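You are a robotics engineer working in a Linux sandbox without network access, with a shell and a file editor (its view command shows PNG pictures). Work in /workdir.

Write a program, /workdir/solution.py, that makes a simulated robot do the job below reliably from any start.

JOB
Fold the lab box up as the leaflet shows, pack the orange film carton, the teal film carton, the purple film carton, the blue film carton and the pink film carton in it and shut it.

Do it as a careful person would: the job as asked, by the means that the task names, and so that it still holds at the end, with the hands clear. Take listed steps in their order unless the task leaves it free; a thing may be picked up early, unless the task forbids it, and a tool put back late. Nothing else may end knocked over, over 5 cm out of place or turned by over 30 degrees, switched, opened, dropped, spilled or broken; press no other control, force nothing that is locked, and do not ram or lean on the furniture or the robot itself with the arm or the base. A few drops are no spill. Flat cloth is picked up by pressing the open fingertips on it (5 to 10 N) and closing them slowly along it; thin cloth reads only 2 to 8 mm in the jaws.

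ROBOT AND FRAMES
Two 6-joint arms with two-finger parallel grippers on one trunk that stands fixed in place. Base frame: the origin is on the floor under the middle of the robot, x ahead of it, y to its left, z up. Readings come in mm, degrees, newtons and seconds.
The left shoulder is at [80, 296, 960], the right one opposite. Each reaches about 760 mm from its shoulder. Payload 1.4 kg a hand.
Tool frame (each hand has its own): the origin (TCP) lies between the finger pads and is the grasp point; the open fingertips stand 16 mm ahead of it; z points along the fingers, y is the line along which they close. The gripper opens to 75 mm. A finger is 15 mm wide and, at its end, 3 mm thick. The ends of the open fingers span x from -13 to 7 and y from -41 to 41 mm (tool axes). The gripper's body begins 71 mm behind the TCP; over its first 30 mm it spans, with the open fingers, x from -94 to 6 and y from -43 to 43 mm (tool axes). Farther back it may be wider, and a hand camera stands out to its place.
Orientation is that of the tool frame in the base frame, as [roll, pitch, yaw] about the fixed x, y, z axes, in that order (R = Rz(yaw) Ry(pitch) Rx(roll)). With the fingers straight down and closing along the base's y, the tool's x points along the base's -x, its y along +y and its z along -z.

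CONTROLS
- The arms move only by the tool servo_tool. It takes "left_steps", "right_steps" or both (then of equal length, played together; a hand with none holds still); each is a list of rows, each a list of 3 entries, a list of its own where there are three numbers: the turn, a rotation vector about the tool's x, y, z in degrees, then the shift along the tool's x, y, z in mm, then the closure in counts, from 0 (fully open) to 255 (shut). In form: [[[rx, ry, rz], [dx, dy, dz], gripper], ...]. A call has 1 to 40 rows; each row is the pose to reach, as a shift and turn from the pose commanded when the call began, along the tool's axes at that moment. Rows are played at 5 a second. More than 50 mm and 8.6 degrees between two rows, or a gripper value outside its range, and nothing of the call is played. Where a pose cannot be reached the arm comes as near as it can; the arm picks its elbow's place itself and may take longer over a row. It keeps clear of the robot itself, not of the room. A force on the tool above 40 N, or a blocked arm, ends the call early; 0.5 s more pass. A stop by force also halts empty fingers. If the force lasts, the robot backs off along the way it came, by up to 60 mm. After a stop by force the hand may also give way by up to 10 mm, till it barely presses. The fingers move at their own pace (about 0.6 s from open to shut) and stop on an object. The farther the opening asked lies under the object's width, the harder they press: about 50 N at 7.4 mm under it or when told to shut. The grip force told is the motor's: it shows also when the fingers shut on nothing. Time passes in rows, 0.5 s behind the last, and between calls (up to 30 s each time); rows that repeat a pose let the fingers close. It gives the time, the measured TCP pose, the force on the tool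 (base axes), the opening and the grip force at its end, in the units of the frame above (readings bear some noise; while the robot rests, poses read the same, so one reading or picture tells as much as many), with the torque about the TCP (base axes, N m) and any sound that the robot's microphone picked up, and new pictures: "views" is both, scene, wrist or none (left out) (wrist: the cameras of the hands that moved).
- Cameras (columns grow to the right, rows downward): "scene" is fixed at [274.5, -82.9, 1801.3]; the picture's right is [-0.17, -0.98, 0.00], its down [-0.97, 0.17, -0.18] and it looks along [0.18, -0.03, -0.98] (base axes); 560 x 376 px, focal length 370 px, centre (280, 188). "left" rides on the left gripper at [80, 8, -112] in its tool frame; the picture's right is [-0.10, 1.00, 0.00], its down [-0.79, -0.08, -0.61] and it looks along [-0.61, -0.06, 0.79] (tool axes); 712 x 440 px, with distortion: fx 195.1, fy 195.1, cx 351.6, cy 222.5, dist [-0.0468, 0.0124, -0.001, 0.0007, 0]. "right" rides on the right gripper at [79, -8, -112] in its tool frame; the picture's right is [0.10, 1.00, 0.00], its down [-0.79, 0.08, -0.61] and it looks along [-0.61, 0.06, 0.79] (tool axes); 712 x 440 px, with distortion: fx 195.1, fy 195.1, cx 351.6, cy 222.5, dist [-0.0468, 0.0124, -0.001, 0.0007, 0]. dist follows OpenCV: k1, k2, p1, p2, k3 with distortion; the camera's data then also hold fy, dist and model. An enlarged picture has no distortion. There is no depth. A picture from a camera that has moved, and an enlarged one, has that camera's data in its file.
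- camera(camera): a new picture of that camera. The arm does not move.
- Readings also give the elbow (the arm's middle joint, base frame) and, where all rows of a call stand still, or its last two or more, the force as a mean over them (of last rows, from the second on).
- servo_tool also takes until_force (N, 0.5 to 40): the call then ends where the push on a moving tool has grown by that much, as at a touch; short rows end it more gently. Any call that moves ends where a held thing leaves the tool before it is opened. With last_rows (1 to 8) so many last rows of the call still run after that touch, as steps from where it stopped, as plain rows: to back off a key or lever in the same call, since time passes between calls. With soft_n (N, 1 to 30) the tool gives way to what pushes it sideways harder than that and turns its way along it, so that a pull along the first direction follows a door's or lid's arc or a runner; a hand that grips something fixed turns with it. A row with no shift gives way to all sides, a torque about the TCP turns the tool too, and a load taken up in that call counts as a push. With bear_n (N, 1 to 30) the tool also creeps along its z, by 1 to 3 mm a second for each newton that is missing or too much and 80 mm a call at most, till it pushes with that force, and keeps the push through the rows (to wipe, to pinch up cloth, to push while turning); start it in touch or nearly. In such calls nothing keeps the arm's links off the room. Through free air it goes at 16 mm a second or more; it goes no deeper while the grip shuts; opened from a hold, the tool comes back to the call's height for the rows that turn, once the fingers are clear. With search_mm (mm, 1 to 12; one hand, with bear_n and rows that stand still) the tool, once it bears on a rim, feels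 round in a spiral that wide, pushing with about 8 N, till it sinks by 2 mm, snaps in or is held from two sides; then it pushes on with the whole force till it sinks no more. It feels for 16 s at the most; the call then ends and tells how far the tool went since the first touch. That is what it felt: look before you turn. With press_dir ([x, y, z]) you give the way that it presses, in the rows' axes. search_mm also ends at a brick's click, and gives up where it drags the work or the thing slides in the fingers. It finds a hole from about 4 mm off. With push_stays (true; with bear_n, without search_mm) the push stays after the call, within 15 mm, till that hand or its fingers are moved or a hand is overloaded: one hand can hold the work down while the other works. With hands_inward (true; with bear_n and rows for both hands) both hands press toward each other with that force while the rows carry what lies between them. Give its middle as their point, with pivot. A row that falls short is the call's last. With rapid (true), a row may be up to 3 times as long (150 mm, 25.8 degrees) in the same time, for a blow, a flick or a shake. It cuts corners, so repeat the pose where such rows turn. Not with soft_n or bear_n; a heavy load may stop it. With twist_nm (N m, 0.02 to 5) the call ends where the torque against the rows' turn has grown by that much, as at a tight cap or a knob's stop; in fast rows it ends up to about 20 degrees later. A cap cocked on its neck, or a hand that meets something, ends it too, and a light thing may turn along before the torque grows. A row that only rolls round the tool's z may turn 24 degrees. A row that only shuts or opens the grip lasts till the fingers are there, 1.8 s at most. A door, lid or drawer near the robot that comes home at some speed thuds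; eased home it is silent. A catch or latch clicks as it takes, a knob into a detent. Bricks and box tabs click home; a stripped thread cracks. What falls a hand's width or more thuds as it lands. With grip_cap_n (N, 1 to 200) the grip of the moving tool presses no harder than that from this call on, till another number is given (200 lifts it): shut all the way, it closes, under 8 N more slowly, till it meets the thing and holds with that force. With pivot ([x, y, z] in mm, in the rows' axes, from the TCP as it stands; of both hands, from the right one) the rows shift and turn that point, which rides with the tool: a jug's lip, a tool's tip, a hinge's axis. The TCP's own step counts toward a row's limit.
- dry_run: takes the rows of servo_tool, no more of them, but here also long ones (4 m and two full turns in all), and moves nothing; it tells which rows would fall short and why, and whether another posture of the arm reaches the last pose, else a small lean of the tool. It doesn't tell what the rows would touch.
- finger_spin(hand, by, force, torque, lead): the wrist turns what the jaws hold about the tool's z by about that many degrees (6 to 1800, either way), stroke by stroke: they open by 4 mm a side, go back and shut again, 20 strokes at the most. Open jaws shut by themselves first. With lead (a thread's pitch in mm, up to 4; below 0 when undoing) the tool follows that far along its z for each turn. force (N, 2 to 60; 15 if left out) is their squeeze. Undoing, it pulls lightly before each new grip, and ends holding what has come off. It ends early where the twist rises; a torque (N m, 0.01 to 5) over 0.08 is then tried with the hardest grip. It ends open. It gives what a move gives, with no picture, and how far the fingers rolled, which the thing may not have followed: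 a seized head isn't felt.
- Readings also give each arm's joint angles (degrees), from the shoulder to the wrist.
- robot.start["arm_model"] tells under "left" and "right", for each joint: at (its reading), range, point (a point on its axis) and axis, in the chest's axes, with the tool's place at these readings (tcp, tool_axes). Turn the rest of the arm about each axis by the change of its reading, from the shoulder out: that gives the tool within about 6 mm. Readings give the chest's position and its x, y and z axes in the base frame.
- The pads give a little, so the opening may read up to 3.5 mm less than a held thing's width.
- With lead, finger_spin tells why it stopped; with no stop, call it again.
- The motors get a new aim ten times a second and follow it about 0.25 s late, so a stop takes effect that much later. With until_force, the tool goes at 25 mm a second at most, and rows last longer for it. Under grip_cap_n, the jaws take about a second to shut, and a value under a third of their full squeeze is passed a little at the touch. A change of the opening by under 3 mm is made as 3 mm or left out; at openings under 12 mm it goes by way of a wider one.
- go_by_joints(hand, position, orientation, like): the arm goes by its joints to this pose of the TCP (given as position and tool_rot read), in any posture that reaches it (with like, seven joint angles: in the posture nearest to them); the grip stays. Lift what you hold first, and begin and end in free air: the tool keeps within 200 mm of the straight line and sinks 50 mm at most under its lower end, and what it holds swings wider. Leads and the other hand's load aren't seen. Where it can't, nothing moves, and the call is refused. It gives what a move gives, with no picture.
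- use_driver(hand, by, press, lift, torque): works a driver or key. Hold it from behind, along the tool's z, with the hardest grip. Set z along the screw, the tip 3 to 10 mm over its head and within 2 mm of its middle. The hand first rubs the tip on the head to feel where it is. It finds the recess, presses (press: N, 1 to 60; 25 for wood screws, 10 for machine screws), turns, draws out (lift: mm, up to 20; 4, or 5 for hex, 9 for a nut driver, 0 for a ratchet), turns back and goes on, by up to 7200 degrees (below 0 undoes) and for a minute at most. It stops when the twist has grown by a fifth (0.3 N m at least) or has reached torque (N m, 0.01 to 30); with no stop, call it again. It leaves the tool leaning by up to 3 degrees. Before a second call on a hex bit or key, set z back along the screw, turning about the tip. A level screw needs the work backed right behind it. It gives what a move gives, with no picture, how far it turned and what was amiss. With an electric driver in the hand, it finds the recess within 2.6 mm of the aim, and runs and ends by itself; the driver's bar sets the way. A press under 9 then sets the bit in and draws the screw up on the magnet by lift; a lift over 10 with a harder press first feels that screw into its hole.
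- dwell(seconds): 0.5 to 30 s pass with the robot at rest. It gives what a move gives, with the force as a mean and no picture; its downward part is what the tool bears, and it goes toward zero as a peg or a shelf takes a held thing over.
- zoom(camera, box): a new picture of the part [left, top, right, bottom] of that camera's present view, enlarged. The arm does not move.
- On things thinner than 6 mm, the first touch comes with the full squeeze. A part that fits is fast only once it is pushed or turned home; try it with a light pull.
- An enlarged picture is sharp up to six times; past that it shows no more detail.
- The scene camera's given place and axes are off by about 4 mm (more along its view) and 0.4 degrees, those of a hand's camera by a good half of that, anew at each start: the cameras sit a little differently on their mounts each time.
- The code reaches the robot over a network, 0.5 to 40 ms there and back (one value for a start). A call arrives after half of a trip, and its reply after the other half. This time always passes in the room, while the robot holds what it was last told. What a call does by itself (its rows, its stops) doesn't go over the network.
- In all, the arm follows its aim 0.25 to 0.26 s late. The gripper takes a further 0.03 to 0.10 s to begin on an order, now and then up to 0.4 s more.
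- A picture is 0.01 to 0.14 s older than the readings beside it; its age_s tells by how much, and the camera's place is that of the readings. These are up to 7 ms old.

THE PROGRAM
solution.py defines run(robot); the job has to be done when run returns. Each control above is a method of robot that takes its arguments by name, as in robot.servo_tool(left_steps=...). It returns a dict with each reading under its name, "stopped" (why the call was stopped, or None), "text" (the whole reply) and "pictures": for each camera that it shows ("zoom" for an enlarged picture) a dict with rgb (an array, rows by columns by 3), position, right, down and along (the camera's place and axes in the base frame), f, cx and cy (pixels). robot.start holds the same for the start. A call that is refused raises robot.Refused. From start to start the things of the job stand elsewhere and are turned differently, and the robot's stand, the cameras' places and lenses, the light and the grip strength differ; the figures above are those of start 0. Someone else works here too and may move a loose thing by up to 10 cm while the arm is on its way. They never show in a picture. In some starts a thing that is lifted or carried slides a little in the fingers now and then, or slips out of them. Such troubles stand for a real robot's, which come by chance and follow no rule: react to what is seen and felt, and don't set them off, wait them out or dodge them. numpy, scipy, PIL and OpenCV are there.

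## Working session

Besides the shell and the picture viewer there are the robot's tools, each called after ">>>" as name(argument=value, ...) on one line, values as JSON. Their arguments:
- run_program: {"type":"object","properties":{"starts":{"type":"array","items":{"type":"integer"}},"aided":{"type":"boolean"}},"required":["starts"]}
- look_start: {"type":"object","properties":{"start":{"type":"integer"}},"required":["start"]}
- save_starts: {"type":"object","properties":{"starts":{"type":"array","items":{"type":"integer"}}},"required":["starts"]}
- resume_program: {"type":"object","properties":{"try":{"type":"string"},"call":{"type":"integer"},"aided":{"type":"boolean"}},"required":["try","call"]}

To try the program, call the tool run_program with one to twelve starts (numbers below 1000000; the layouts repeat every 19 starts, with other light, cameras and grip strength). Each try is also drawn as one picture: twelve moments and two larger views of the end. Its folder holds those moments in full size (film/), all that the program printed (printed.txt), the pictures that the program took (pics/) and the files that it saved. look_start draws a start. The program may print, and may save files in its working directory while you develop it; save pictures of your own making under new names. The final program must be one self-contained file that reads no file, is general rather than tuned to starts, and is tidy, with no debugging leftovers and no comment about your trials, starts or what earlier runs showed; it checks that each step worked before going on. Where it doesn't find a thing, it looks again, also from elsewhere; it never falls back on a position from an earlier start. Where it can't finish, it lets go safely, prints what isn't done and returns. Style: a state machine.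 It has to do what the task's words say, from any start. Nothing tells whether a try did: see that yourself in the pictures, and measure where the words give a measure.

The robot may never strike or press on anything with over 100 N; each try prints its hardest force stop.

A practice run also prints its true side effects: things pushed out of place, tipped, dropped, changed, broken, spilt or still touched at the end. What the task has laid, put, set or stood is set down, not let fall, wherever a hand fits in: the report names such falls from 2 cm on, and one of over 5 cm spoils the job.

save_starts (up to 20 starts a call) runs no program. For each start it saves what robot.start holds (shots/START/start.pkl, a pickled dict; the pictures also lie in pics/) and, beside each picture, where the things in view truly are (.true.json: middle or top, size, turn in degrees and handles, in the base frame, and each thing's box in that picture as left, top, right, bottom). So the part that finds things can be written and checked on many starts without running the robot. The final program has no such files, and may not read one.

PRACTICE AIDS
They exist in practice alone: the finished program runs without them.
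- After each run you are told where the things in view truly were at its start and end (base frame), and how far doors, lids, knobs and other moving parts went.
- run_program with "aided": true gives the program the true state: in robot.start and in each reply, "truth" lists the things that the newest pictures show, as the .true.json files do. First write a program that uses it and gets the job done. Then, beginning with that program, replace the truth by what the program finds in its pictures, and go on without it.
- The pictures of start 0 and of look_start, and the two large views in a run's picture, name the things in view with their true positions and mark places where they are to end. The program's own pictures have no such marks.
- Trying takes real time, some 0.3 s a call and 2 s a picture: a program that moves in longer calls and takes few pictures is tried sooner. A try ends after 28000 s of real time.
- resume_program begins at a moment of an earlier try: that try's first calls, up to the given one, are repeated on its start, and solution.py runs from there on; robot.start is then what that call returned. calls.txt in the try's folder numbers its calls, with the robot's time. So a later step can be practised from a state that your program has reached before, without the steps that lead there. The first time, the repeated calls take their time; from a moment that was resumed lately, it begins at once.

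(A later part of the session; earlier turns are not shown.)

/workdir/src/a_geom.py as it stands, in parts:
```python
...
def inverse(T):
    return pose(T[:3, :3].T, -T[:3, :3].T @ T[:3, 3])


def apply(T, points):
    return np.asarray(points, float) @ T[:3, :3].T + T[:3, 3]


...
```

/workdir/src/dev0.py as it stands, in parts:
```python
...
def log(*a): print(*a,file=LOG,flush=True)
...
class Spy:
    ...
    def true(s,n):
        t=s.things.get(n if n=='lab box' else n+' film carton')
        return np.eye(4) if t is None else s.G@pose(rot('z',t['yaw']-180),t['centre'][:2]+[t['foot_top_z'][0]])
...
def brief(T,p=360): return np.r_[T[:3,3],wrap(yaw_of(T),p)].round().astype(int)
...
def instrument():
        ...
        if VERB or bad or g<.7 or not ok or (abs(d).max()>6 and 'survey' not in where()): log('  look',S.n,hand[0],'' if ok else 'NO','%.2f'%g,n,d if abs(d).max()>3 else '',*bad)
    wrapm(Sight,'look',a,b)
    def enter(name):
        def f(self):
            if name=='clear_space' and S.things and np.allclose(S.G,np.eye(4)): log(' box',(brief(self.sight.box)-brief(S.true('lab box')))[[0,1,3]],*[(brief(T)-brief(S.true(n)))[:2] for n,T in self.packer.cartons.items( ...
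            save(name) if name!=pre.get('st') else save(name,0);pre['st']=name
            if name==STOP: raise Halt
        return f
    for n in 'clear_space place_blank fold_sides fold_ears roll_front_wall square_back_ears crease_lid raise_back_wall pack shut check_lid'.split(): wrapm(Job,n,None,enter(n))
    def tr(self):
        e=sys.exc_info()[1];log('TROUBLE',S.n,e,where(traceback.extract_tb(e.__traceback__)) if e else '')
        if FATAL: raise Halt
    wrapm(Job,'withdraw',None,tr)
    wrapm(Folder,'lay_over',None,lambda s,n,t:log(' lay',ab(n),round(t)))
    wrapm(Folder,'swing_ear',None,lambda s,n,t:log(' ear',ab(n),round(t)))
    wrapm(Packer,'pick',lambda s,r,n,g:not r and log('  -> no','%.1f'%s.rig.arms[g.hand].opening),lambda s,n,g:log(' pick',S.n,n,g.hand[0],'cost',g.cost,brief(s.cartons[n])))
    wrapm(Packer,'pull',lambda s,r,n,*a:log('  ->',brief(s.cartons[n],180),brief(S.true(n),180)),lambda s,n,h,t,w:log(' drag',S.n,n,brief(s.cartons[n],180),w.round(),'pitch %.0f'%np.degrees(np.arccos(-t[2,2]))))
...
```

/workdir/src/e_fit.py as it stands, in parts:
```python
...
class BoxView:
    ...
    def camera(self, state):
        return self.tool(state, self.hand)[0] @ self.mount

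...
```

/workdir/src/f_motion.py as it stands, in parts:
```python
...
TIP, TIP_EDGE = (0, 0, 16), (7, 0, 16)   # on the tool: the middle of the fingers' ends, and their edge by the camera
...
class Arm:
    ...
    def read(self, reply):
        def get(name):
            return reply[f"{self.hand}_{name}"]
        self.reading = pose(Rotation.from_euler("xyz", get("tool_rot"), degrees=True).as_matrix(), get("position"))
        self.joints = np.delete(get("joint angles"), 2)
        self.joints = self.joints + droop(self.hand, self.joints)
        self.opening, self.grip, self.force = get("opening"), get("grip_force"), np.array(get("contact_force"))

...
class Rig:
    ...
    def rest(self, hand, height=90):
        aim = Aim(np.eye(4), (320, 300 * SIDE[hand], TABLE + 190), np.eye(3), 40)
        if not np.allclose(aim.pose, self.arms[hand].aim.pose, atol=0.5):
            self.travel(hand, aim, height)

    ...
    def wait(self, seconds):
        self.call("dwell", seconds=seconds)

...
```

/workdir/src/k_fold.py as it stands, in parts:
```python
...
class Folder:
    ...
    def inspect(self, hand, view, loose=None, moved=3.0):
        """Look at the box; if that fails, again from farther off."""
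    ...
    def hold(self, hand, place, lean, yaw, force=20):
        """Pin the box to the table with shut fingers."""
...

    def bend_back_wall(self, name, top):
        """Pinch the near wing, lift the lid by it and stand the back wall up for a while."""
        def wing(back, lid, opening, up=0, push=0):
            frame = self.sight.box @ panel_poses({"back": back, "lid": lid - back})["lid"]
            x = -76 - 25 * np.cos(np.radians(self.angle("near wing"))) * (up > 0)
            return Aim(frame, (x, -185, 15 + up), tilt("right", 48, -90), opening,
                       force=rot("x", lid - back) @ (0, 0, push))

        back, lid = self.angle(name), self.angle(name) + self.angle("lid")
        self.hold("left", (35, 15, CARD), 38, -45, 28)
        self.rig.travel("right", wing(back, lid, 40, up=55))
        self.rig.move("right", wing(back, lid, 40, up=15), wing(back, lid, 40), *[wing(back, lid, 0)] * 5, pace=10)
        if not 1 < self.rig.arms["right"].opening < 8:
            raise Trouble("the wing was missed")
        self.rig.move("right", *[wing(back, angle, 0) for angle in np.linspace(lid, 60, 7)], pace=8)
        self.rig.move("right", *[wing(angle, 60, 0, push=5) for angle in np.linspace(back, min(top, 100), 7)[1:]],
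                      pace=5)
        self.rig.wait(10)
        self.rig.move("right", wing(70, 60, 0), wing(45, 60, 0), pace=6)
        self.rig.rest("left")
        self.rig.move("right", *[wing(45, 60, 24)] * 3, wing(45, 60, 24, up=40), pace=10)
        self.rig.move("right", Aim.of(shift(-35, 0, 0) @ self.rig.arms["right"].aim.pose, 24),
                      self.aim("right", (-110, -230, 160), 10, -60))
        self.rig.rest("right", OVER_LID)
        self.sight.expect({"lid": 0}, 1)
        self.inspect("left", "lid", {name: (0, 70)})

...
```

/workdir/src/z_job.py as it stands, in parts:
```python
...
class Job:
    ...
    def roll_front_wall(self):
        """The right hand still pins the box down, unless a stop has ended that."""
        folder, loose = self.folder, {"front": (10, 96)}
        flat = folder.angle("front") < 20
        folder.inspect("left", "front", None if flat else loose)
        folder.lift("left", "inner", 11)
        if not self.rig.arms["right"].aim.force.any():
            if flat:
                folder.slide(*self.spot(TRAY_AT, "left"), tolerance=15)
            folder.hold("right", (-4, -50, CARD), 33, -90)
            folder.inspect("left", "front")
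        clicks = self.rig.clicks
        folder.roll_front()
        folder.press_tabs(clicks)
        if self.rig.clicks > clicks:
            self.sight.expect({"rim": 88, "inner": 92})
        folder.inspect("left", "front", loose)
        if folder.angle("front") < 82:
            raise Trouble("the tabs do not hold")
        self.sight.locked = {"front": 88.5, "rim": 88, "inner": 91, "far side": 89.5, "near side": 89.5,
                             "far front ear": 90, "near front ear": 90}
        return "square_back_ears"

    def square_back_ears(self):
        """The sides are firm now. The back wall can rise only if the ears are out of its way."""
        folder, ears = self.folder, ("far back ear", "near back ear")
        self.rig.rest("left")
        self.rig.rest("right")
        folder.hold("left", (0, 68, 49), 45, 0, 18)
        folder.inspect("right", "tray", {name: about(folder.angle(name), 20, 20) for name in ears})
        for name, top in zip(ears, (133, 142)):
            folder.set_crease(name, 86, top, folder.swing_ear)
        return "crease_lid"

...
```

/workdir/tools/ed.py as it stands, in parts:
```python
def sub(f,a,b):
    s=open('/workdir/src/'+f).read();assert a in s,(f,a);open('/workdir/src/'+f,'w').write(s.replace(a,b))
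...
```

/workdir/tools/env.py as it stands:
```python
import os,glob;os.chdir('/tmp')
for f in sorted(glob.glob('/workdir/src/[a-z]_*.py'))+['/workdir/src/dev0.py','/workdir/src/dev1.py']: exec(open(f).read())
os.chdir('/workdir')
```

```bash
cd /workdir && cut -c1-200 runs/139_start235/log.txt
```

```text
start [89.4, 84.7, 94.4] True [-67. 267. 192.] [ 2. -1. -0.] [390  34 740   1]
((0, 68, 49), 45, 18) [90.1, 84.7, 94.4] True [-3. 71. 49.] [-0.  1. 14.] [390  34 740   1]
 waited [90.2, 84.7, 94.4] True [-2. 71. 49.] [ 0.  1. 14.] [390  34 740   1]
 off [89.4, 84.6, 94.5] True [ 38. 150.  82.] [-2. -1.  2.] [391  32 740   1]
((0, 60, 46), 45, 18) [90.2, 84.6, 94.5] True [-4. 62. 44.] [-2.  1. 15.] [391  32 740   1]
 waited [90.2, 84.6, 94.5] True [-4. 62. 44.] [-3. -0. 14.] [391  32 740   1]
 off [89.4, 84.6, 94.5] True [ 39. 150.  81.] [-0.  1.  2.] [392  32 740   1]
((0, 60, 46), 45, 26) [89.5, 85.6, 94.5] True [-4. 64. 42.] [-0. -3. 20.] [392  32 740   1]
 waited [89.5, 86.0, 94.5] True [-5. 64. 42.] [-1. -2. 20.] [392  32 740   1]
 off [89.4, 84.5, 94.6] True [ 40. 149.  81.] [-1. -1.  2.] [392  32 740   1]
((0, 56, 44), 45, 18) [90.5, 84.5, 94.6] True [-4. 57. 41.] [ 1.  0. 15.] [392  32 740   1]
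 waited [90.5, 84.6, 94.5] True [-4. 57. 41.] [ 2. -1. 14.] [392  32 740   1]
 off [89.4, 84.5, 94.6] True [ 37. 148.  80.] [-2. -1.  0.] [392  32 740   1]
END 519 t=1116 front 89 rim 84 inner 95 FFE 90 NFE 90 FS 89 NS 89 FBE 81 NBE 85
```

```bash
cd /workdir && cat > src/x2.py <<'E'
def go(tag):
    f,rig=JOB.folder,JOB.rig;JOB.sight.locked={}
    def show(t):
        S.camera(camera='scene');S.camera(camera='left');m=rig.arms['left'];B=inverse(S.true('lab box'))
        log(t,[S.ang[n] for n in('front','rim','inner')],'rim' in S.seen,apply(B@m.pose,TIP).round(),m.force.round(),brief(S.true('lab box')),S.things['lab box']['tilt'])
    rig.rest('left');rig.rest('right');show('start')
    for p,lean,yaw,F in (((0,60,46),45,0,33),((0,68,49),10,0,30),((35,8,3),38,-45,28),((35,15,3),38,-45,28),((35,22,3),38,-45,28)):
        try: f.hold('left',p,lean,yaw,F)
        except Trouble as t: log('stop')
        show((p,lean,F));rig.wait(10);show(' waited')
        f.inspect('left','front');show(' off')
E
./mk 'FROM="137_start235@446";FATAL=False' x2
```

```text
(no output)
```

>>> resume_program(try="137_start235", call=446, aided=true)

```text
start 235: the program ran to its end; ended at 1103 s after 89 calls; force stops 0; side effects: none; picture: runs/140_start235/film.png
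truly, at the start (base frame, mm): lab box middle [327.0, 110.0, 741.0], turned -168.0 degrees; orange film carton middle [584.0, 394.0, 754.0], turned 154.0 degrees; lab box inside top [327.0, 109.0, 743.0], turned -168.0 degrees; teal film carton middle [626.0, 60.0, 754.0], turned -79.0 degrees; purple film carton middle [541.0, 175.0, 754.0], turned 90.0 degrees; blue film carton middle [546.0, 17.0, 758.0], turned -84.0 degrees; pink film carton middle [519.0, 98.0, 758.0], turned 169.0 degrees; lab box front wall middle [305.0, 209.0, 741.0], turned to -0.0 degrees (shut 90.0, open 0.0); lab box wall top middle [299.0, 236.0, 741.0], turned to -0.0 degrees (shut 90.0, open 0.0); lab box inner wall middle [293.0, 262.0, 741.0], turned to 0.0 degrees (shut 90.0, open 0.0); lab box left front ear middle [408.0, 233.0, 741.0], turned to -0.0 degrees (shut 90.0, open 0.0); lab box right front ear middle [202.0, 188.0, 741.0], turned to -0.0 degrees (shut 90.0, open 0.0); lab box left side middle [430.0, 133.0, 741.0], turned to 0.0 degrees (shut 90.0, open 0.0); lab box right side middle [223.0, 88.0, 741.0], turned to 0.0 degrees (shut 90.0, open 0.0); lab box back wall middle [348.0, 12.0, 741.0], turned to -0.0 degrees (shut 90.0, open 0.0); lab box left back ear middle [451.0, 35.0, 741.0], turned to 0.0 degrees (shut 90.0, open 0.0)
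truly, at the end (base frame, mm): lab box middle [394.0, 36.0, 742.0], turned -178.0 degrees; orange film carton middle [355.0, 417.0, 754.0], turned 90.0 degrees; lab box inside top [394.0, 34.0, 743.0], turned -178.0 degrees; teal film carton middle [452.0, 310.0, 754.0], turned -91.0 degrees; purple film carton middle [541.0, 175.0, 754.0], turned 90.0 degrees; blue film carton middle [545.0, -172.0, 758.0], turned 105.0 degrees; pink film carton middle [296.0, 412.0, 758.0], turned 104.0 degrees; lab box wall top middle [391.0, 109.0, 789.0], turned to 95.0 degrees (shut 90.0, open 0.0); lab box front wall middle [391.0, 113.0, 766.0], turned to 89.5 degrees (shut 90.0, open 0.0); lab box inner wall middle [391.0, 106.0, 765.0], turned to 85.1 degrees (shut 90.0, open 0.0); lab box left side middle [475.0, 38.0, 766.0], turned to 89.8 degrees (shut 90.0, open 0.0); lab box right side middle [312.0, 33.0, 766.0], turned to 89.8 degrees (shut 90.0, open 0.0); lab box lid flap middle [402.0, -251.0, 741.0], turned to -0.0 degrees (shut 90.0, open 0.0); lab box left back ear middle [451.0, -40.0, 766.0], turned to 81.4 degrees (shut 90.0, open 0.0); lab box right lid wing middle [304.0, -166.0, 742.0], turned to 0.1 degrees (shut 90.0, open 0.0); lab box right back ear middle [341.0, -41.0, 766.0], turned to 85.1 degrees (shut 90.0, open 0.0)
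truly, parts that move: lab box front wall turns from 90 (shut) to 0 (open) degrees: -0 at the start, -0 to 90.5 on the way, 89.5 at the end; lab box wall top turns from 90 (shut) to 0 (open) degrees: -0 at the start, -0 to 95.1 on the way, 95 at the end; lab box inner wall turns from 90 (shut) to 0 (open) degrees: 0 at the start, 0 to 94.4 on the way, 85.1 at the end; lab box left front ear turns from 90 (shut) to 0 (open) degrees: -0 at the start, -0 to 90.5 on the way, 89.6 at the end; lab box right front ear turns from 90 (shut) to 0 (open) degrees: -0 at the start, -0 to 90.5 on the way, 89.6 at the end; lab box left side turns from 90 (shut) to 0 (open) degrees: 0 at the start, 0 to 89.8 on the way, 89.8 at the end; lab box right side turns from 90 (shut) to 0 (open) degrees: 0 at the start, 0 to 89.8 on the way, 89.8 at the end; lab box back wall turns from 90 (shut) to 0 (open) degrees: -0 at the start, -1.5 to -0 on the way, -0.3 at the end
```

```bash
cd /workdir && cut -c1-200 runs/140_start235/log.txt; python3 - <<'E'
exec(open('/workdir/tools/env.py').read())
for r in ('138_start235','136_start226'):
  for f in sorted(glob.glob('runs/%s/look_*.pkl'%r),key=lambda f:int(f.split('_')[-1][:-4])):
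    d=pickle.load(open(f,'rb'))
    if 'raise' in d['where']: print(f[-7:-4],d['where'],[d['ang'][n] for n in('front','rim','inner')],'rim' in d['seen'],d['things']['lab box']['centre'])
E
```

```text
start [89.4, 84.7, 94.4] True [-67. 267. 192.] [ 2. -1. -0.] [390  34 740   1] 0
((0, 60, 46), 45, 33) [90.5, 90.8, 89.0] True [-3. 63. 42.] [-3.  1. 28.] [390  34 740   1] 0
 waited [90.5, 93.9, 86.2] True [-3. 63. 41.] [-3. -0. 28.] [390  34 740   1] 0
 off [89.4, 92.7, 86.4] True [ 39. 148.  82.] [-1. -0.  2.] [390  34 740   1] 0
((0, 68, 49), 10, 30) [90.5, 93.9, 86.4] True [-1. 70. 48.] [-0.  0. 26.] [390  34 740   1] 0
 waited [90.5, 93.9, 86.4] True [-1. 70. 47.] [-1.  1. 25.] [390  34 740   1] 0
 off [89.4, 92.6, 86.5] True [ 39. 154.  81.] [-1.  0.  1.] [390  34 740   1] 0
((35, 8, 3), 38, 28) [89.4, 92.6, 86.5] True [29. 12.  1.] [ 0.  1. 25.] [390  34 740   1] 0
 waited [89.4, 92.6, 86.5] True [29. 12.  1.] [-0.  0. 26.] [390  34 740   1] 0
 off [89.4, 92.6, 86.5] True [ 38. 151.  78.] [ 0. -0.  0.] [391  33 740   1] 0
((35, 15, 3), 38, 28) [89.6, 94.9, 85.6] True [36. 21.  2.] [-4. -2. 30.] [391  33 740   1] 0
 waited [89.5, 95.0, 85.5] True [36. 22.  2.] [-4. -2. 29.] [391  33 740   1] 0
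 off [89.4, 93.6, 85.6] True [ 38. 149.  79.] [-3.  1.  1.] [392  33 740   1] 0
((35, 22, 3), 38, 28) [89.5, 95.0, 85.5] True [36. 24.  6.] [-2. -5. 27.] [392  33 740   1] 0
 waited [89.4, 95.1, 85.4] True [37. 25.  4.] [-3. -4. 26.] [394  35 740   1] 2
 off [89.5, 95.0, 85.1] True [ 41. 148.  80.] [0. 0. 2.] [394  36 740   2] 0
END 535 t=1102 front 90 rim 95 inner 85 FFE 90 NFE 90 FS 90 NS 90 FBE 81 NBE 85
687 go>raise_back_wall>carry>inspect>a [89.5, 81.0, 98.1] True [328.0, 103.0, 742.0]
695 go>raise_back_wall>carry>inspect>a [89.5, 79.4, 99.6] True [346.0, 21.0, 742.0]
698 go>raise_back_wall>inspect>a [89.5, 79.4, 99.6] True [346.0, 21.0, 742.0]
703 go>raise_back_wall>set_crease>bend_back_wall>hold>a [89.5, 79.4, 99.6] True [346.0, 21.0, 742.0]
722 go>raise_back_wall>set_crease>bend_back_wall>inspect>a [89.4, 93.5, 85.7] True [346.0, 24.0, 741.0]
684 raise_back_wall>carry>inspect>a [89.5, 78.2, 100.8] True [335.0, 101.0, 742.0]
692 raise_back_wall>carry>inspect>a [89.6, 76.4, 102.5] True [345.0, 22.0, 742.0]
695 raise_back_wall>inspect>a [89.6, 76.4, 102.5] True [345.0, 22.0, 742.0]
700 raise_back_wall>set_crease>bend_back_wall>hold>a [89.6, 76.4, 102.5] True [345.0, 22.0, 742.0]
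719 raise_back_wall>set_crease>bend_back_wall>inspect>a [89.4, 89.7, 89.5] True [344.0, 26.0, 741.0]
```

```bash
cd /workdir && cat > /tmp/e.py <<'E'
exec(open('/workdir/tools/ed.py').read())
sub('k_fold.py','''    def bend_back_wall(self, name, top):
''','''    def press_rim(self):
        """Press the tabs fully home, and keep them there till the rim's creases have set."""
        with suppress(Trouble):   # a push that is stopped for its force has been hard enough
            self.hold("left", (0, 60, 46), 45, 0, 33)
            self.rig.wait(20)

    def bend_back_wall(self, name, top):
''')
sub('z_job.py','''        return "square_back_ears"

''','''        return "seat_tabs"

    def seat_tabs(self):
        self.rig.rest("left")
        self.rig.rest("right")
        self.folder.press_rim()
        return "square_back_ears"

''')
sub('z_job.py','''        self.rig.rest("left")
        self.rig.rest("right")
        folder.hold("left", (0, 68, 49), 45, 0, 18)
''','''        folder.hold("left", (0, 68, 49), 45, 0, 18)
''')
E
python3 /tmp/e.py; sed -i 's/roll_front_wall square_back_ears crease_lid/roll_front_wall seat_tabs square_back_ears crease_lid/' src/dev0.py; sed -n '/def roll_front_wall/,/def crease_lid/p' src/z_job.py; ./mk 'FATAL=False;PICKS=40'
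```

```text
    def roll_front_wall(self):
        """The right hand still pins the box down, unless a stop has ended that."""
        folder, loose = self.folder, {"front": (10, 96)}
        flat = folder.angle("front") < 20
        folder.inspect("left", "front", None if flat else loose)
        folder.lift("left", "inner", 11)
        if not self.rig.arms["right"].aim.force.any():
            if flat:
                folder.slide(*self.spot(TRAY_AT, "left"), tolerance=15)
            folder.hold("right", (-4, -50, CARD), 33, -90)
            folder.inspect("left", "front")
        clicks = self.rig.clicks
        folder.roll_front()
        folder.press_tabs(clicks)
        if self.rig.clicks > clicks:
            self.sight.expect({"rim": 88, "inner": 92})
        folder.inspect("left", "front", loose)
        if folder.angle("front") < 82:
            raise Trouble("the tabs do not hold")
        self.sight.locked = {"front": 88.5, "rim": 88, "inner": 91, "far side": 89.5, "near side": 89.5,
                             "far front ear": 90, "near front ear": 90}
        return "seat_tabs"

    def seat_tabs(self):
        self.rig.rest("left")
        self.rig.rest("right")
        self.folder.press_rim()
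        return "square_back_ears"

    def square_back_ears(self):
        """The sides are firm now. The back wall can rise only if the ears are out of its way."""
        folder, ears = self.folder, ("far back ear", "near back ear")
        folder.hold("left", (0, 68, 49), 45, 0, 18)
        folder.inspect("right", "tray", {name: about(folder.angle(name), 20, 20) for name in ears})
        for name, top in zip(ears, (133, 142)):
            folder.set_crease(name, 86, top, folder.swing_ear)
        return "crease_lid"

    def crease_lid(self):
```

>>> run_program(starts=[233,238,239,240,241,242,243,244,245,246,247,248], aided=true)

```text
start 233: the program ran to its end; ended at 1960 s after 901 calls; force stops 0; side effects: none; picture: runs/141_start233/film.png
truly, at the start (base frame, mm): lab box middle [328.0, 95.0, 741.0], turned 176.0 degrees; orange film carton middle [562.0, 38.0, 754.0], turned 94.0 degrees; lab box inside top [328.0, 93.0, 743.0], turned 176.0 degrees; teal film carton middle [519.0, -58.0, 754.0], turned 64.0 degrees; purple film carton middle [525.0, 155.0, 754.0], turned 114.0 degrees; blue film carton middle [514.0, -152.0, 758.0], turned -91.0 degrees; pink film carton middle [354.0, -290.0, 758.0], turned -5.0 degrees; lab box front wall middle [336.0, 196.0, 741.0], turned to -0.0 degrees (shut 90.0, open 0.0); lab box right side middle [223.0, 103.0, 741.0], turned to -0.0 degrees (shut 90.0, open 0.0); lab box wall top middle [338.0, 223.0, 741.0], turned to -0.0 degrees (shut 90.0, open 0.0); lab box right front ear middle [231.0, 205.0, 741.0], turned to -0.0 degrees (shut 90.0, open 0.0); lab box lid middle [314.0, -101.0, 741.0], turned to 0.0 degrees (shut 90.0, open 0.0); lab box inner wall middle [340.0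, 250.0, 741.0], turned to 0.0 degrees (shut 90.0, open 0.0); lab box lid flap middle [307.0, -191.0, 741.0], turned to 0.0 degrees (shut 90.0, open 0.0); lab box right lid wing middle [218.0, -97.0, 741.0], turned to 0.0 degrees (shut 90.0, open 0.0); lab box left side middle [434.0, 87.0, 741.0], turned to -0.0 degrees (shut 90.0, open 0.0)
truly, at the end (base frame, mm): lab box middle [347.0, 24.0, 741.0], turned -180.0 degrees; lab box inside top [347.0, 23.0, 743.0], turned -180.0 degrees; yellow-dotted cap middle [315.0, 425.0, 746.0], turned 90.0 degrees; blue-dotted cap middle [410.0, 425.0, 746.0], turned 90.0 degrees; lab box wall top middle [347.0, 98.0, 789.0], turned to 93.4 degrees (shut 90.0, open 0.0); lab box front wall middle [347.0, 101.0, 766.0], turned to 89.4 degrees (shut 90.0, open 0.0); lab box inner wall middle [347.0, 94.0, 765.0], turned to 85.7 degrees (shut 90.0, open 0.0); white-taped lens middle [415.0, 515.0, 776.0], turned -95.0 degrees; lab box back wall middle [347.0, -53.0, 766.0], turned to 87.5 degrees (shut 90.0, open 0.0); lab box left back ear middle [402.0, -49.0, 766.0], turned to 89.4 degrees (shut 90.0, open 0.0); lab box lid middle [347.0, 17.0, 786.0], turned to 95.1 degrees (shut 90.0, open 0.0); lab box right side middle [266.0, 24.0, 766.0], turned to 89.8 degrees (shut 90.0, open 0.0); lab box right lid wing middle [270.0, 19.0, 768.0], turned to 90.1 degrees (shut 90.0, open 0.0); lab box left side middle [429.0, 24.0, 766.0], turned to 89.7 degrees (shut 90.0, open 0.0); blue-taped lens middle [315.0, 610.0, 769.0], turned -80.0 degrees; yellow-taped lens middle [415.0, 610.0, 763.0], turned -70.0 degrees
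truly, parts that move: lab box front wall turns from 90 (shut) to 0 (open) degrees: -0 at the start, -0.1 to 90.6 on the way, 89.4 at the end; lab box right side turns from 90 (shut) to 0 (open) degrees: -0 at the start, -0 to 146.6 on the way, 89.8 at the end; lab box wall top turns from 90 (shut) to 0 (open) degrees: -0 at the start, -0.4 to 95.1 on the way, 93.4 at the end; lab box right front ear turns from 90 (shut) to 0 (open) degrees: -0 at the start, -27.9 to 146.5 on the way, 89.6 at the end; lab box lid turns from 90 (shut) to 0 (open) degrees: 0 at the start, -11.4 to 95.1 on the way, 95.1 at the end; lab box inner wall turns from 90 (shut) to 0 (open) degrees: 0 at the start, 0 to 124.8 on the way, 85.7 at the end; lab box lid flap turns from 90 (shut) to 0 (open) degrees: 0 at the start, 0 to 108.6 on the way, 84.6 at the end; lab box right lid wing turns from 90 (shut) to 0 (open) degrees: 0 at the start, 0 to 155.1 on the way, 90.1 at the end
The box is folded, packed and shut.

start 238: the program ran to its end; ended at 2079 s after 961 calls; force stops 0; side effects: none; picture: runs/141_start238/film.png
truly, at the start (base frame, mm): lab box middle [353.0, 98.0, 741.0], turned 151.0 degrees; orange film carton middle [599.0, 272.0, 754.0], turned -149.0 degrees; lab box inside top [352.0, 96.0, 743.0], turned 151.0 degrees; teal film carton middle [549.0, 80.0, 754.0], turned 125.0 degrees; purple film carton middle [490.0, -67.0, 754.0], turned 142.0 degrees; blue film carton middle [481.0, -166.0, 758.0], turned 169.0 degrees; pink film carton middle [554.0, -253.0, 758.0], turned 166.0 degrees; green-taped lens middle [315.0, 565.0, 773.0], turned -105.0 degrees; white-taped lens middle [415.0, 565.0, 776.0], turned -95.0 degrees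; yellow-dotted cap middle [315.0, 475.0, 746.0], turned 90.0 degrees; blue-taped lens middle [315.0, 660.0, 769.0], turned -80.0 degrees; green-dotted cap middle [220.0, 535.0, 746.0], turned 90.0 degrees; blue-dotted cap middle [410.0, 475.0, 746.0], turned 90.0 degrees; grey lens cup middle [220.0, 625.0, 750.0], turned 90.0 degrees; yellow-taped lens middle [415.0, 660.0, 763.0], turned -70.0 degrees; white-dotted cap middle [500.0, 610.0, 746.0], turned 90.0 degrees
truly, at the end (base frame, mm): lab box middle [348.0, 21.0, 741.0], turned -178.0 degrees; lab box inside top [348.0, 19.0, 743.0], turned -178.0 degrees; lab box wall top middle [345.0, 94.0, 789.0], turned to 92.3 degrees (shut 90.0, open 0.0); lab box front wall middle [345.0, 97.0, 766.0], turned to 89.4 degrees (shut 90.0, open 0.0); blue-dotted cap middle [410.0, 475.0, 746.0], turned 90.0 degrees; lab box inner wall middle [346.0, 90.0, 766.0], turned to 86.9 degrees (shut 90.0, open 0.0); lab box lid flap middle [346.0, 86.0, 763.0], turned to 84.7 degrees (shut 90.0, open 0.0); lab box back wall middle [351.0, -57.0, 766.0], turned to 87.7 degrees (shut 90.0, open 0.0); green-taped lens middle [315.0, 565.0, 773.0], turned -105.0 degrees; lab box left back ear middle [405.0, -51.0, 766.0], turned to 89.6 degrees (shut 90.0, open 0.0); white-taped lens middle [415.0, 565.0, 776.0], turned -95.0 degrees; lab box lid middle [348.0, 14.0, 786.0], turned to 95.0 degrees (shut 90.0, open 0.0); lab box right side middle [266.0, 18.0, 766.0], turned to 89.7 degrees (shut 90.0, open 0.0); lab box right lid wing middle [271.0, 13.0, 768.0], turned to 90.1 degrees (shut 90.0, open 0.0); lab box left side middle [430.0, 24.0, 766.0], turned to 89.7 degrees (shut 90.0, open 0.0); white-dotted cap middle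 [500.0, 610.0, 746.0], turned 90.0 degrees
truly, parts that move: lab box right front ear turns from 90 (shut) to 0 (open) degrees: -0 at the start, -27.9 to 147.8 on the way, 89.6 at the end; lab box inner wall turns from 90 (shut) to 0 (open) degrees: 0 at the start, 0 to 129.1 on the way, 86.9 at the end; lab box wall top turns from 90 (shut) to 0 (open) degrees: -0 at the start, -0.4 to 94 on the way, 92.3 at the end; lab box front wall turns from 90 (shut) to 0 (open) degrees: -0 at the start, -0.1 to 90.6 on the way, 89.4 at the end; lab box right side turns from 90 (shut) to 0 (open) degrees: 0 at the start, 0 to 146.5 on the way, 89.7 at the end; lab box lid flap turns from 90 (shut) to 0 (open) degrees: 0 at the start, 0 to 113.4 on the way, 84.7 at the end; lab box left lid wing turns from 90 (shut) to 0 (open) degrees: 0 at the start, 0 to 144.2 on the way, 87.7 at the end; lab box back wall turns from 90 (shut) to 0 (open) degrees: -0 at the start, -0.1 to 90.5 on the way, 87.7 at the end
The box is folded, packed and shut.

start 239: the program ran to its end; ended at 2263 s after 1032 calls; force stops 0; side effects: none; picture: runs/141_start239/film.png
truly, at the start (base frame, mm): lab box middle [339.0, 134.0, 741.0], turned 163.0 degrees; orange film carton middle [676.0, 296.0, 754.0], turned -43.0 degrees; lab box inside top [338.0, 133.0, 743.0], turned 163.0 degrees; teal film carton middle [559.0, 257.0, 754.0], turned -35.0 degrees; purple film carton middle [563.0, 91.0, 754.0], turned 139.0 degrees; blue film carton middle [486.0, -100.0, 758.0], turned -145.0 degrees; pink film carton middle [454.0, -192.0, 758.0], turned 140.0 degrees; lab box front wall middle [368.0, 231.0, 741.0], turned to -0.0 degrees (shut 90.0, open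 0.0); lab box wall top middle [376.0, 257.0, 741.0], turned to -0.0 degrees (shut 90.0, open 0.0); lab box right front ear middle [268.0, 263.0, 741.0], turned to -0.0 degrees (shut 90.0, open 0.0); lab box inner wall middle [384.0, 282.0, 741.0], turned to 0.0 degrees (shut 90.0, open 0.0); lab box right side middle [238.0, 165.0, 741.0], turned to -0.0 degrees (shut 90.0, open 0.0); lab box lid middle [281.0, -53.0, 741.0], turned to 0.0 degrees (shut 90.0, open 0.0); lab box left front ear middle [470.0, 201.0, 741.0], turned to -0.0 degrees (shut 90.0, open 0.0); lab box left side middle [440.0, 103.0, 741.0], turned to -0.0 degrees (shut 90.0, open 0.0); lab box right lid wing middle [189.0, -28.0, 741.0], turned to 0.0 degrees (shut 90.0, open 0.0)
truly, at the end (base frame, mm): lab box middle [339.0, 29.0, 741.0], turned -179.0 degrees; lab box inside top [339.0, 27.0, 743.0], turned -179.0 degrees; lab box wall top middle [338.0, 102.0, 789.0], turned to 91.2 degrees (shut 90.0, open 0.0); lab box front wall middle [338.0, 105.0, 766.0], turned to 89.4 degrees (shut 90.0, open 0.0); lab box right front ear middle [286.0, 101.0, 766.0], turned to 89.6 degrees (shut 90.0, open 0.0); lab box inner wall middle [338.0, 98.0, 766.0], turned to 88.0 degrees (shut 90.0, open 0.0); yellow-dotted cap middle [315.0, 525.0, 746.0], turned 90.0 degrees; lab box back wall middle [340.0, -49.0, 766.0], turned to 87.8 degrees (shut 90.0, open 0.0); blue-dotted cap middle [410.0, 525.0, 746.0], turned 90.0 degrees; lab box lid middle [340.0, 22.0, 786.0], turned to 94.8 degrees (shut 90.0, open 0.0); lab box left back ear middle [395.0, -44.0, 766.0], turned to 89.8 degrees (shut 90.0, open 0.0); lab box right side middle [258.0, 28.0, 766.0], turned to 89.7 degrees (shut 90.0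, open 0.0); lab box right lid wing middle [262.0, 23.0, 768.0], turned to 89.7 degrees (shut 90.0, open 0.0); lab box left side middle [421.0, 30.0, 766.0], turned to 89.7 degrees (shut 90.0, open 0.0); green-taped lens middle [315.0, 615.0, 773.0], turned -105.0 degrees; green-dotted cap middle [220.0, 585.0, 746.0], turned 90.0 degrees
truly, parts that move: lab box front wall turns from 90 (shut) to 0 (open) degrees: -0 at the start, -0.1 to 90.5 on the way, 89.4 at the end; lab box wall top turns from 90 (shut) to 0 (open) degrees: -0 at the start, -0.4 to 92.9 on the way, 91.2 at the end; lab box right front ear turns from 90 (shut) to 0 (open) degrees: -0 at the start, -26.7 to 147.8 on the way, 89.6 at the end; lab box inner wall turns from 90 (shut) to 0 (open) degrees: 0 at the start, 0 to 134.1 on the way, 88 at the end; lab box right side turns from 90 (shut) to 0 (open) degrees: -0 at the start, -0 to 145.7 on the way, 89.7 at the end; lab box lid turns from 90 (shut) to 0 (open) degrees: 0 at the start, -16.3 to 94.8 on the way, 94.8 at the end; lab box left front ear turns from 90 (shut) to 0 (open) degrees: -0 at the start, -27.9 to 143.4 on the way, 89.6 at the end; lab box left side turns from 90 (shut) to 0 (open) degrees: -0 at the start, -0 to 146.6 on the way, 89.7 at the end
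The box is folded, packed and shut.

start 240: the program ran to its end; ended at 1955 s after 885 calls; force stops 2, the hardest at 40 N; side effects: none; picture: runs/141_start240/film.png
truly, at the start (base frame, mm): lab box middle [414.0, -13.0, 741.0], turned 174.0 degrees; orange film carton middle [643.0, 248.0, 754.0], turned 26.0 degrees; lab box inside top [414.0, -14.0, 743.0], turned 174.0 degrees; teal film carton middle [616.0, -1.0, 754.0], turned 43.0 degrees; purple film carton middle [565.0, 201.0, 754.0], turned -82.0 degrees; blue film carton middle [587.0, 91.0, 758.0], turned -44.0 degrees; pink film carton middle [645.0, -114.0, 758.0], turned -165.0 degrees; lab box right back ear middle [298.0, -100.0, 741.0], turned to 0.0 degrees (shut 90.0, open 0.0); lab box right side middle [309.0, -1.0, 741.0], turned to 0.0 degrees (shut 90.0, open 0.0); lab box back wall middle [403.0, -113.0, 741.0], turned to -0.0 degrees (shut 90.0, open 0.0); lab box right lid wing middle [297.0, -200.0, 741.0], turned to 0.0 degrees (shut 90.0, open 0.0); lab box lid middle [392.0, -208.0, 741.0], turned to 0.0 degrees (shut 90.0, open 0.0); lab box right front ear middle [321.0, 101.0, 741.0], turned to -0.0 degrees (shut 90.0, open 0.0); lab box left back ear middle [507.0, -124.0, 741.0], turned to 0.0 degrees (shut 90.0, open 0.0); lab box front wall middle [425.0, 88.0, 741.0], turned to -0.0 degrees (shut 90.0, open 0.0); lab box left side middle [519.0, -24.0, 741.0], turned to -0.0 degrees (shut 90.0, open 0.0)
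truly, at the end (base frame, mm): lab box middle [347.0, 25.0, 741.0], turned -180.0 degrees; lab box inside top [347.0, 23.0, 743.0], turned -180.0 degrees; lab box wall top middle [347.0, 98.0, 790.0], turned to 90.4 degrees (shut 90.0, open 0.0); lab box front wall middle [347.0, 102.0, 766.0], turned to 89.4 degrees (shut 90.0, open 0.0); lab box right front ear middle [295.0, 98.0, 766.0], turned to 89.6 degrees (shut 90.0, open 0.0); lab box inner wall middle [347.0, 95.0, 766.0], turned to 88.7 degrees (shut 90.0, open 0.0); yellow-dotted cap middle [415.0, 475.0, 746.0], turned 90.0 degrees; lab box back wall middle [347.0, -53.0, 766.0], turned to 87.5 degrees (shut 90.0, open 0.0); lab box left back ear middle [402.0, -49.0, 766.0], turned to 89.4 degrees (shut 90.0, open 0.0); lab box lid middle [347.0, 18.0, 786.0], turned to 95.1 degrees (shut 90.0, open 0.0); blue-dotted cap middle [510.0, 475.0, 746.0], turned 90.0 degrees; lab box right side middle [265.0, 25.0, 766.0], turned to 89.7 degrees (shut 90.0, open 0.0); lab box right lid wing middle [270.0, 20.0, 768.0], turned to 89.3 degrees (shut 90.0, open 0.0); lab box left side middle [429.0, 25.0, 766.0], turned to 89.7 degrees (shut 90.0, open 0.0); white-taped lens middle [515.0, 565.0, 776.0], turned -95.0 degrees; grey lens cup middle [320.0, 625.0, 750.0], turned 90.0 degrees
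truly, parts that move: lab box right back ear turns from 90 (shut) to 0 (open) degrees: 0 at the start, -27.2 to 148.4 on the way, 89.4 at the end; lab box right side turns from 90 (shut) to 0 (open) degrees: 0 at the start, 0 to 145.9 on the way, 89.7 at the end; lab box back wall turns from 90 (shut) to 0 (open) degrees: -0 at the start, -1 to 90.5 on the way, 87.5 at the end; lab box right lid wing turns from 90 (shut) to 0 (open) degrees: 0 at the start, 0 to 154.6 on the way, 89.3 at the end; lab box lid turns from 90 (shut) to 0 (open) degrees: 0 at the start, -19.8 to 95.1 on the way, 95.1 at the end; lab box right front ear turns from 90 (shut) to 0 (open) degrees: -0 at the start, -27.3 to 143.8 on the way, 89.6 at the end; lab box left back ear turns from 90 (shut) to 0 (open) degrees: 0 at the start, -27.9 to 154 on the way, 89.4 at the end; lab box front wall turns from 90 (shut) to 0 (open) degrees: -0 at the start, -0.1 to 90.6 on the way, 89.4 at the end
The box is folded, packed and shut.

start 241: the program ran to its end; ended at 1918 s after 848 calls; force stops 0; side effects: none; picture: runs/141_start241/film.png
truly, at the start (base frame, mm): lab box middle [344.0, 214.0, 741.0], turned -173.0 degrees; orange film carton middle [551.0, 400.0, 754.0], turned 104.0 degrees; lab box inside top [344.0, 212.0, 743.0], turned -173.0 degrees; teal film carton middle [559.0, 214.0, 754.0], turned -109.0 degrees; purple film carton middle [533.0, -38.0, 754.0], turned 22.0 degrees; blue film carton middle [426.0, -185.0, 758.0], turned 164.0 degrees; pink film carton middle [520.0, -145.0, 758.0], turned 70.0 degrees; lab box front wall middle [331.0, 314.0, 741.0], turned to -0.0 degrees (shut 90.0, open 0.0); lab box wall top middle [327.0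, 341.0, 741.0], turned to -0.0 degrees (shut 90.0, open 0.0); lab box left front ear middle [435.0, 329.0, 741.0], turned to -0.0 degrees (shut 90.0, open 0.0); lab box inner wall middle [324.0, 368.0, 741.0], turned to 0.0 degrees (shut 90.0, open 0.0); lab box left side middle [449.0, 227.0, 741.0], turned to -0.0 degrees (shut 90.0, open 0.0); lab box right front ear middle [226.0, 302.0, 741.0], turned to -0.0 degrees (shut 90.0, open 0.0); lab box right side middle [239.0, 200.0, 741.0], turned to -0.0 degrees (shut 90.0, open 0.0); lab box back wall middle [357.0, 114.0, 741.0], turned to -0.0 degrees (shut 90.0, open 0.0); lab box left back ear middle [461.0, 128.0, 741.0], turned to 0.0 degrees (shut 90.0, open 0.0)
truly, at the end (base frame, mm): lab box middle [349.0, 21.0, 741.0], turned -179.0 degrees; lab box inside top [349.0, 20.0, 743.0], turned -179.0 degrees; lab box wall top middle [347.0, 95.0, 789.0], turned to 93.3 degrees (shut 90.0, open 0.0); lab box front wall middle [347.0, 98.0, 766.0], turned to 89.4 degrees (shut 90.0, open 0.0); lab box inner wall middle [347.0, 91.0, 765.0], turned to 85.8 degrees (shut 90.0, open 0.0); yellow-dotted cap middle [315.0, 525.0, 746.0], turned 90.0 degrees; lab box back wall middle [351.0, -56.0, 766.0], turned to 87.5 degrees (shut 90.0, open 0.0); blue-dotted cap middle [410.0, 525.0, 746.0], turned 90.0 degrees; lab box left back ear middle [405.0, -51.0, 766.0], turned to 89.4 degrees (shut 90.0, open 0.0); lab box lid middle [349.0, 14.0, 786.0], turned to 95.1 degrees (shut 90.0, open 0.0); lab box right side middle [267.0, 19.0, 766.0], turned to 89.8 degrees (shut 90.0, open 0.0); lab box right lid wing middle [272.0, 15.0, 768.0], turned to 89.8 degrees (shut 90.0, open 0.0); lab box left side middle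 [431.0, 23.0, 766.0], turned to 89.7 degrees (shut 90.0, open 0.0); lab box left lid wing middle [427.0, 18.0, 768.0], turned to 87.8 degrees (shut 90.0, open 0.0); green-taped lens middle [315.0, 615.0, 773.0], turned -105.0 degrees; green-dotted cap middle [220.0, 585.0, 746.0], turned 90.0 degrees
truly, parts that move: lab box front wall turns from 90 (shut) to 0 (open) degrees: -0 at the start, -0.1 to 90.5 on the way, 89.4 at the end; lab box wall top turns from 90 (shut) to 0 (open) degrees: -0 at the start, -0.4 to 95 on the way, 93.3 at the end; lab box left front ear turns from 90 (shut) to 0 (open) degrees: -0 at the start, -28.2 to 140.8 on the way, 89.6 at the end; lab box inner wall turns from 90 (shut) to 0 (open) degrees: 0 at the start, 0 to 136.4 on the way, 85.8 at the end; lab box left side turns from 90 (shut) to 0 (open) degrees: -0 at the start, -0 to 146.8 on the way, 89.7 at the end; lab box right front ear turns from 90 (shut) to 0 (open) degrees: -0 at the start, -27.9 to 144.1 on the way, 89.6 at the end; lab box right side turns from 90 (shut) to 0 (open) degrees: -0 at the start, -0 to 146.5 on the way, 89.8 at the end; lab box back wall turns from 90 (shut) to 0 (open) degrees: -0 at the start, -0.2 to 90.5 on the way, 87.5 at the end
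The box is folded, packed and shut.

start 242: the program ran to its end; ended at 1965 s after 888 calls; force stops 0; side effects: none; picture: runs/141_start242/film.png
truly, at the start (base frame, mm): lab box middle [308.0, 26.0, 741.0], turned 161.0 degrees; orange film carton middle [526.0, 178.0, 754.0], turned 161.0 degrees; lab box inside top [307.0, 24.0, 743.0], turned 161.0 degrees; teal film carton middle [524.0, -42.0, 754.0], turned -97.0 degrees; purple film carton middle [462.0, 332.0, 754.0], turned 165.0 degrees; blue film carton middle [510.0, -135.0, 758.0], turned 142.0 degrees; pink film carton middle [597.0, -271.0, 758.0], turned 32.0 degrees; lab box front wall middle [340.0, 121.0, 741.0], turned to -0.0 degrees (shut 90.0, open 0.0); lab box wall top middle [349.0, 147.0, 741.0], turned to -0.0 degrees (shut 90.0, open 0.0); lab box inner wall middle [358.0, 173.0, 741.0], turned to 0.0 degrees (shut 90.0, open 0.0); lab box right front ear middle [241.0, 157.0, 741.0], turned to -0.0 degrees (shut 90.0, open 0.0); lab box right side middle [208.0, 60.0, 741.0], turned to 0.0 degrees (shut 90.0, open 0.0); lab box left front ear middle [441.0, 89.0, 741.0], turned to -0.0 degrees (shut 90.0, open 0.0); lab box left side middle [408.0, -8.0, 741.0], turned to -0.0 degrees (shut 90.0, open 0.0); lab box back wall middle [276.0, -70.0, 741.0], turned to -0.0 degrees (shut 90.0, open 0.0); lab box right back ear middle [176.0, -35.0, 741.0], turned to 0.0 degrees (shut 90.0, open 0.0)
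truly, at the end (base frame, mm): lab box middle [348.0, 26.0, 741.0], turned -179.0 degrees; lab box inside top [348.0, 25.0, 743.0], turned -179.0 degrees; lab box wall top middle [347.0, 100.0, 789.0], turned to 93.4 degrees (shut 90.0, open 0.0); yellow-dotted cap middle [315.0, 475.0, 746.0], turned 90.0 degrees; lab box front wall middle [347.0, 103.0, 766.0], turned to 89.4 degrees (shut 90.0, open 0.0); lab box inner wall middle [347.0, 96.0, 765.0], turned to 85.8 degrees (shut 90.0, open 0.0); blue-dotted cap middle [410.0, 475.0, 746.0], turned 90.0 degrees; lab box back wall middle [350.0, -51.0, 766.0], turned to 87.5 degrees (shut 90.0, open 0.0); green-taped lens middle [315.0, 565.0, 773.0], turned -105.0 degrees; green-dotted cap middle [220.0, 535.0, 746.0], turned 90.0 degrees; lab box left back ear middle [404.0, -46.0, 766.0], turned to 89.4 degrees (shut 90.0, open 0.0); lab box lid middle [348.0, 19.0, 786.0], turned to 95.1 degrees (shut 90.0, open 0.0); white-taped lens middle [415.0, 565.0, 776.0], turned -95.0 degrees; lab box right side middle [267.0, 25.0, 766.0], turned to 89.7 degrees (shut 90.0, open 0.0); lab box right lid wing middle [271.0, 20.0, 768.0], turned to 89.8 degrees (shut 90.0, open 0.0); lab box left side middle [430.0, 28.0, 766.0], turned to 89.7 degrees (shut 90.0, open 0.0)
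truly, parts that move: lab box front wall turns from 90 (shut) to 0 (open) degrees: -0 at the start, -0.1 to 90.5 on the way, 89.4 at the end; lab box wall top turns from 90 (shut) to 0 (open) degrees: -0 at the start, -0.4 to 95 on the way, 93.4 at the end; lab box inner wall turns from 90 (shut) to 0 (open) degrees: 0 at the start, 0 to 132.4 on the way, 85.8 at the end; lab box right front ear turns from 90 (shut) to 0 (open) degrees: -0 at the start, -25.9 to 144.4 on the way, 89.6 at the end; lab box right side turns from 90 (shut) to 0 (open) degrees: 0 at the start, 0 to 145.4 on the way, 89.7 at the end; lab box left front ear turns from 90 (shut) to 0 (open) degrees: -0 at the start, -28 to 138.9 on the way, 89.6 at the end; lab box left side turns from 90 (shut) to 0 (open) degrees: -0 at the start, -0 to 146.7 on the way, 89.7 at the end; lab box back wall turns from 90 (shut) to 0 (open) degrees: -0 at the start, -1 to 90.5 on the way, 87.5 at the end
The box is folded, packed and shut.

start 243: the program ran to its end; ended at 1846 s after 828 calls; force stops 0; side effects: none; picture: runs/141_start243/film.png
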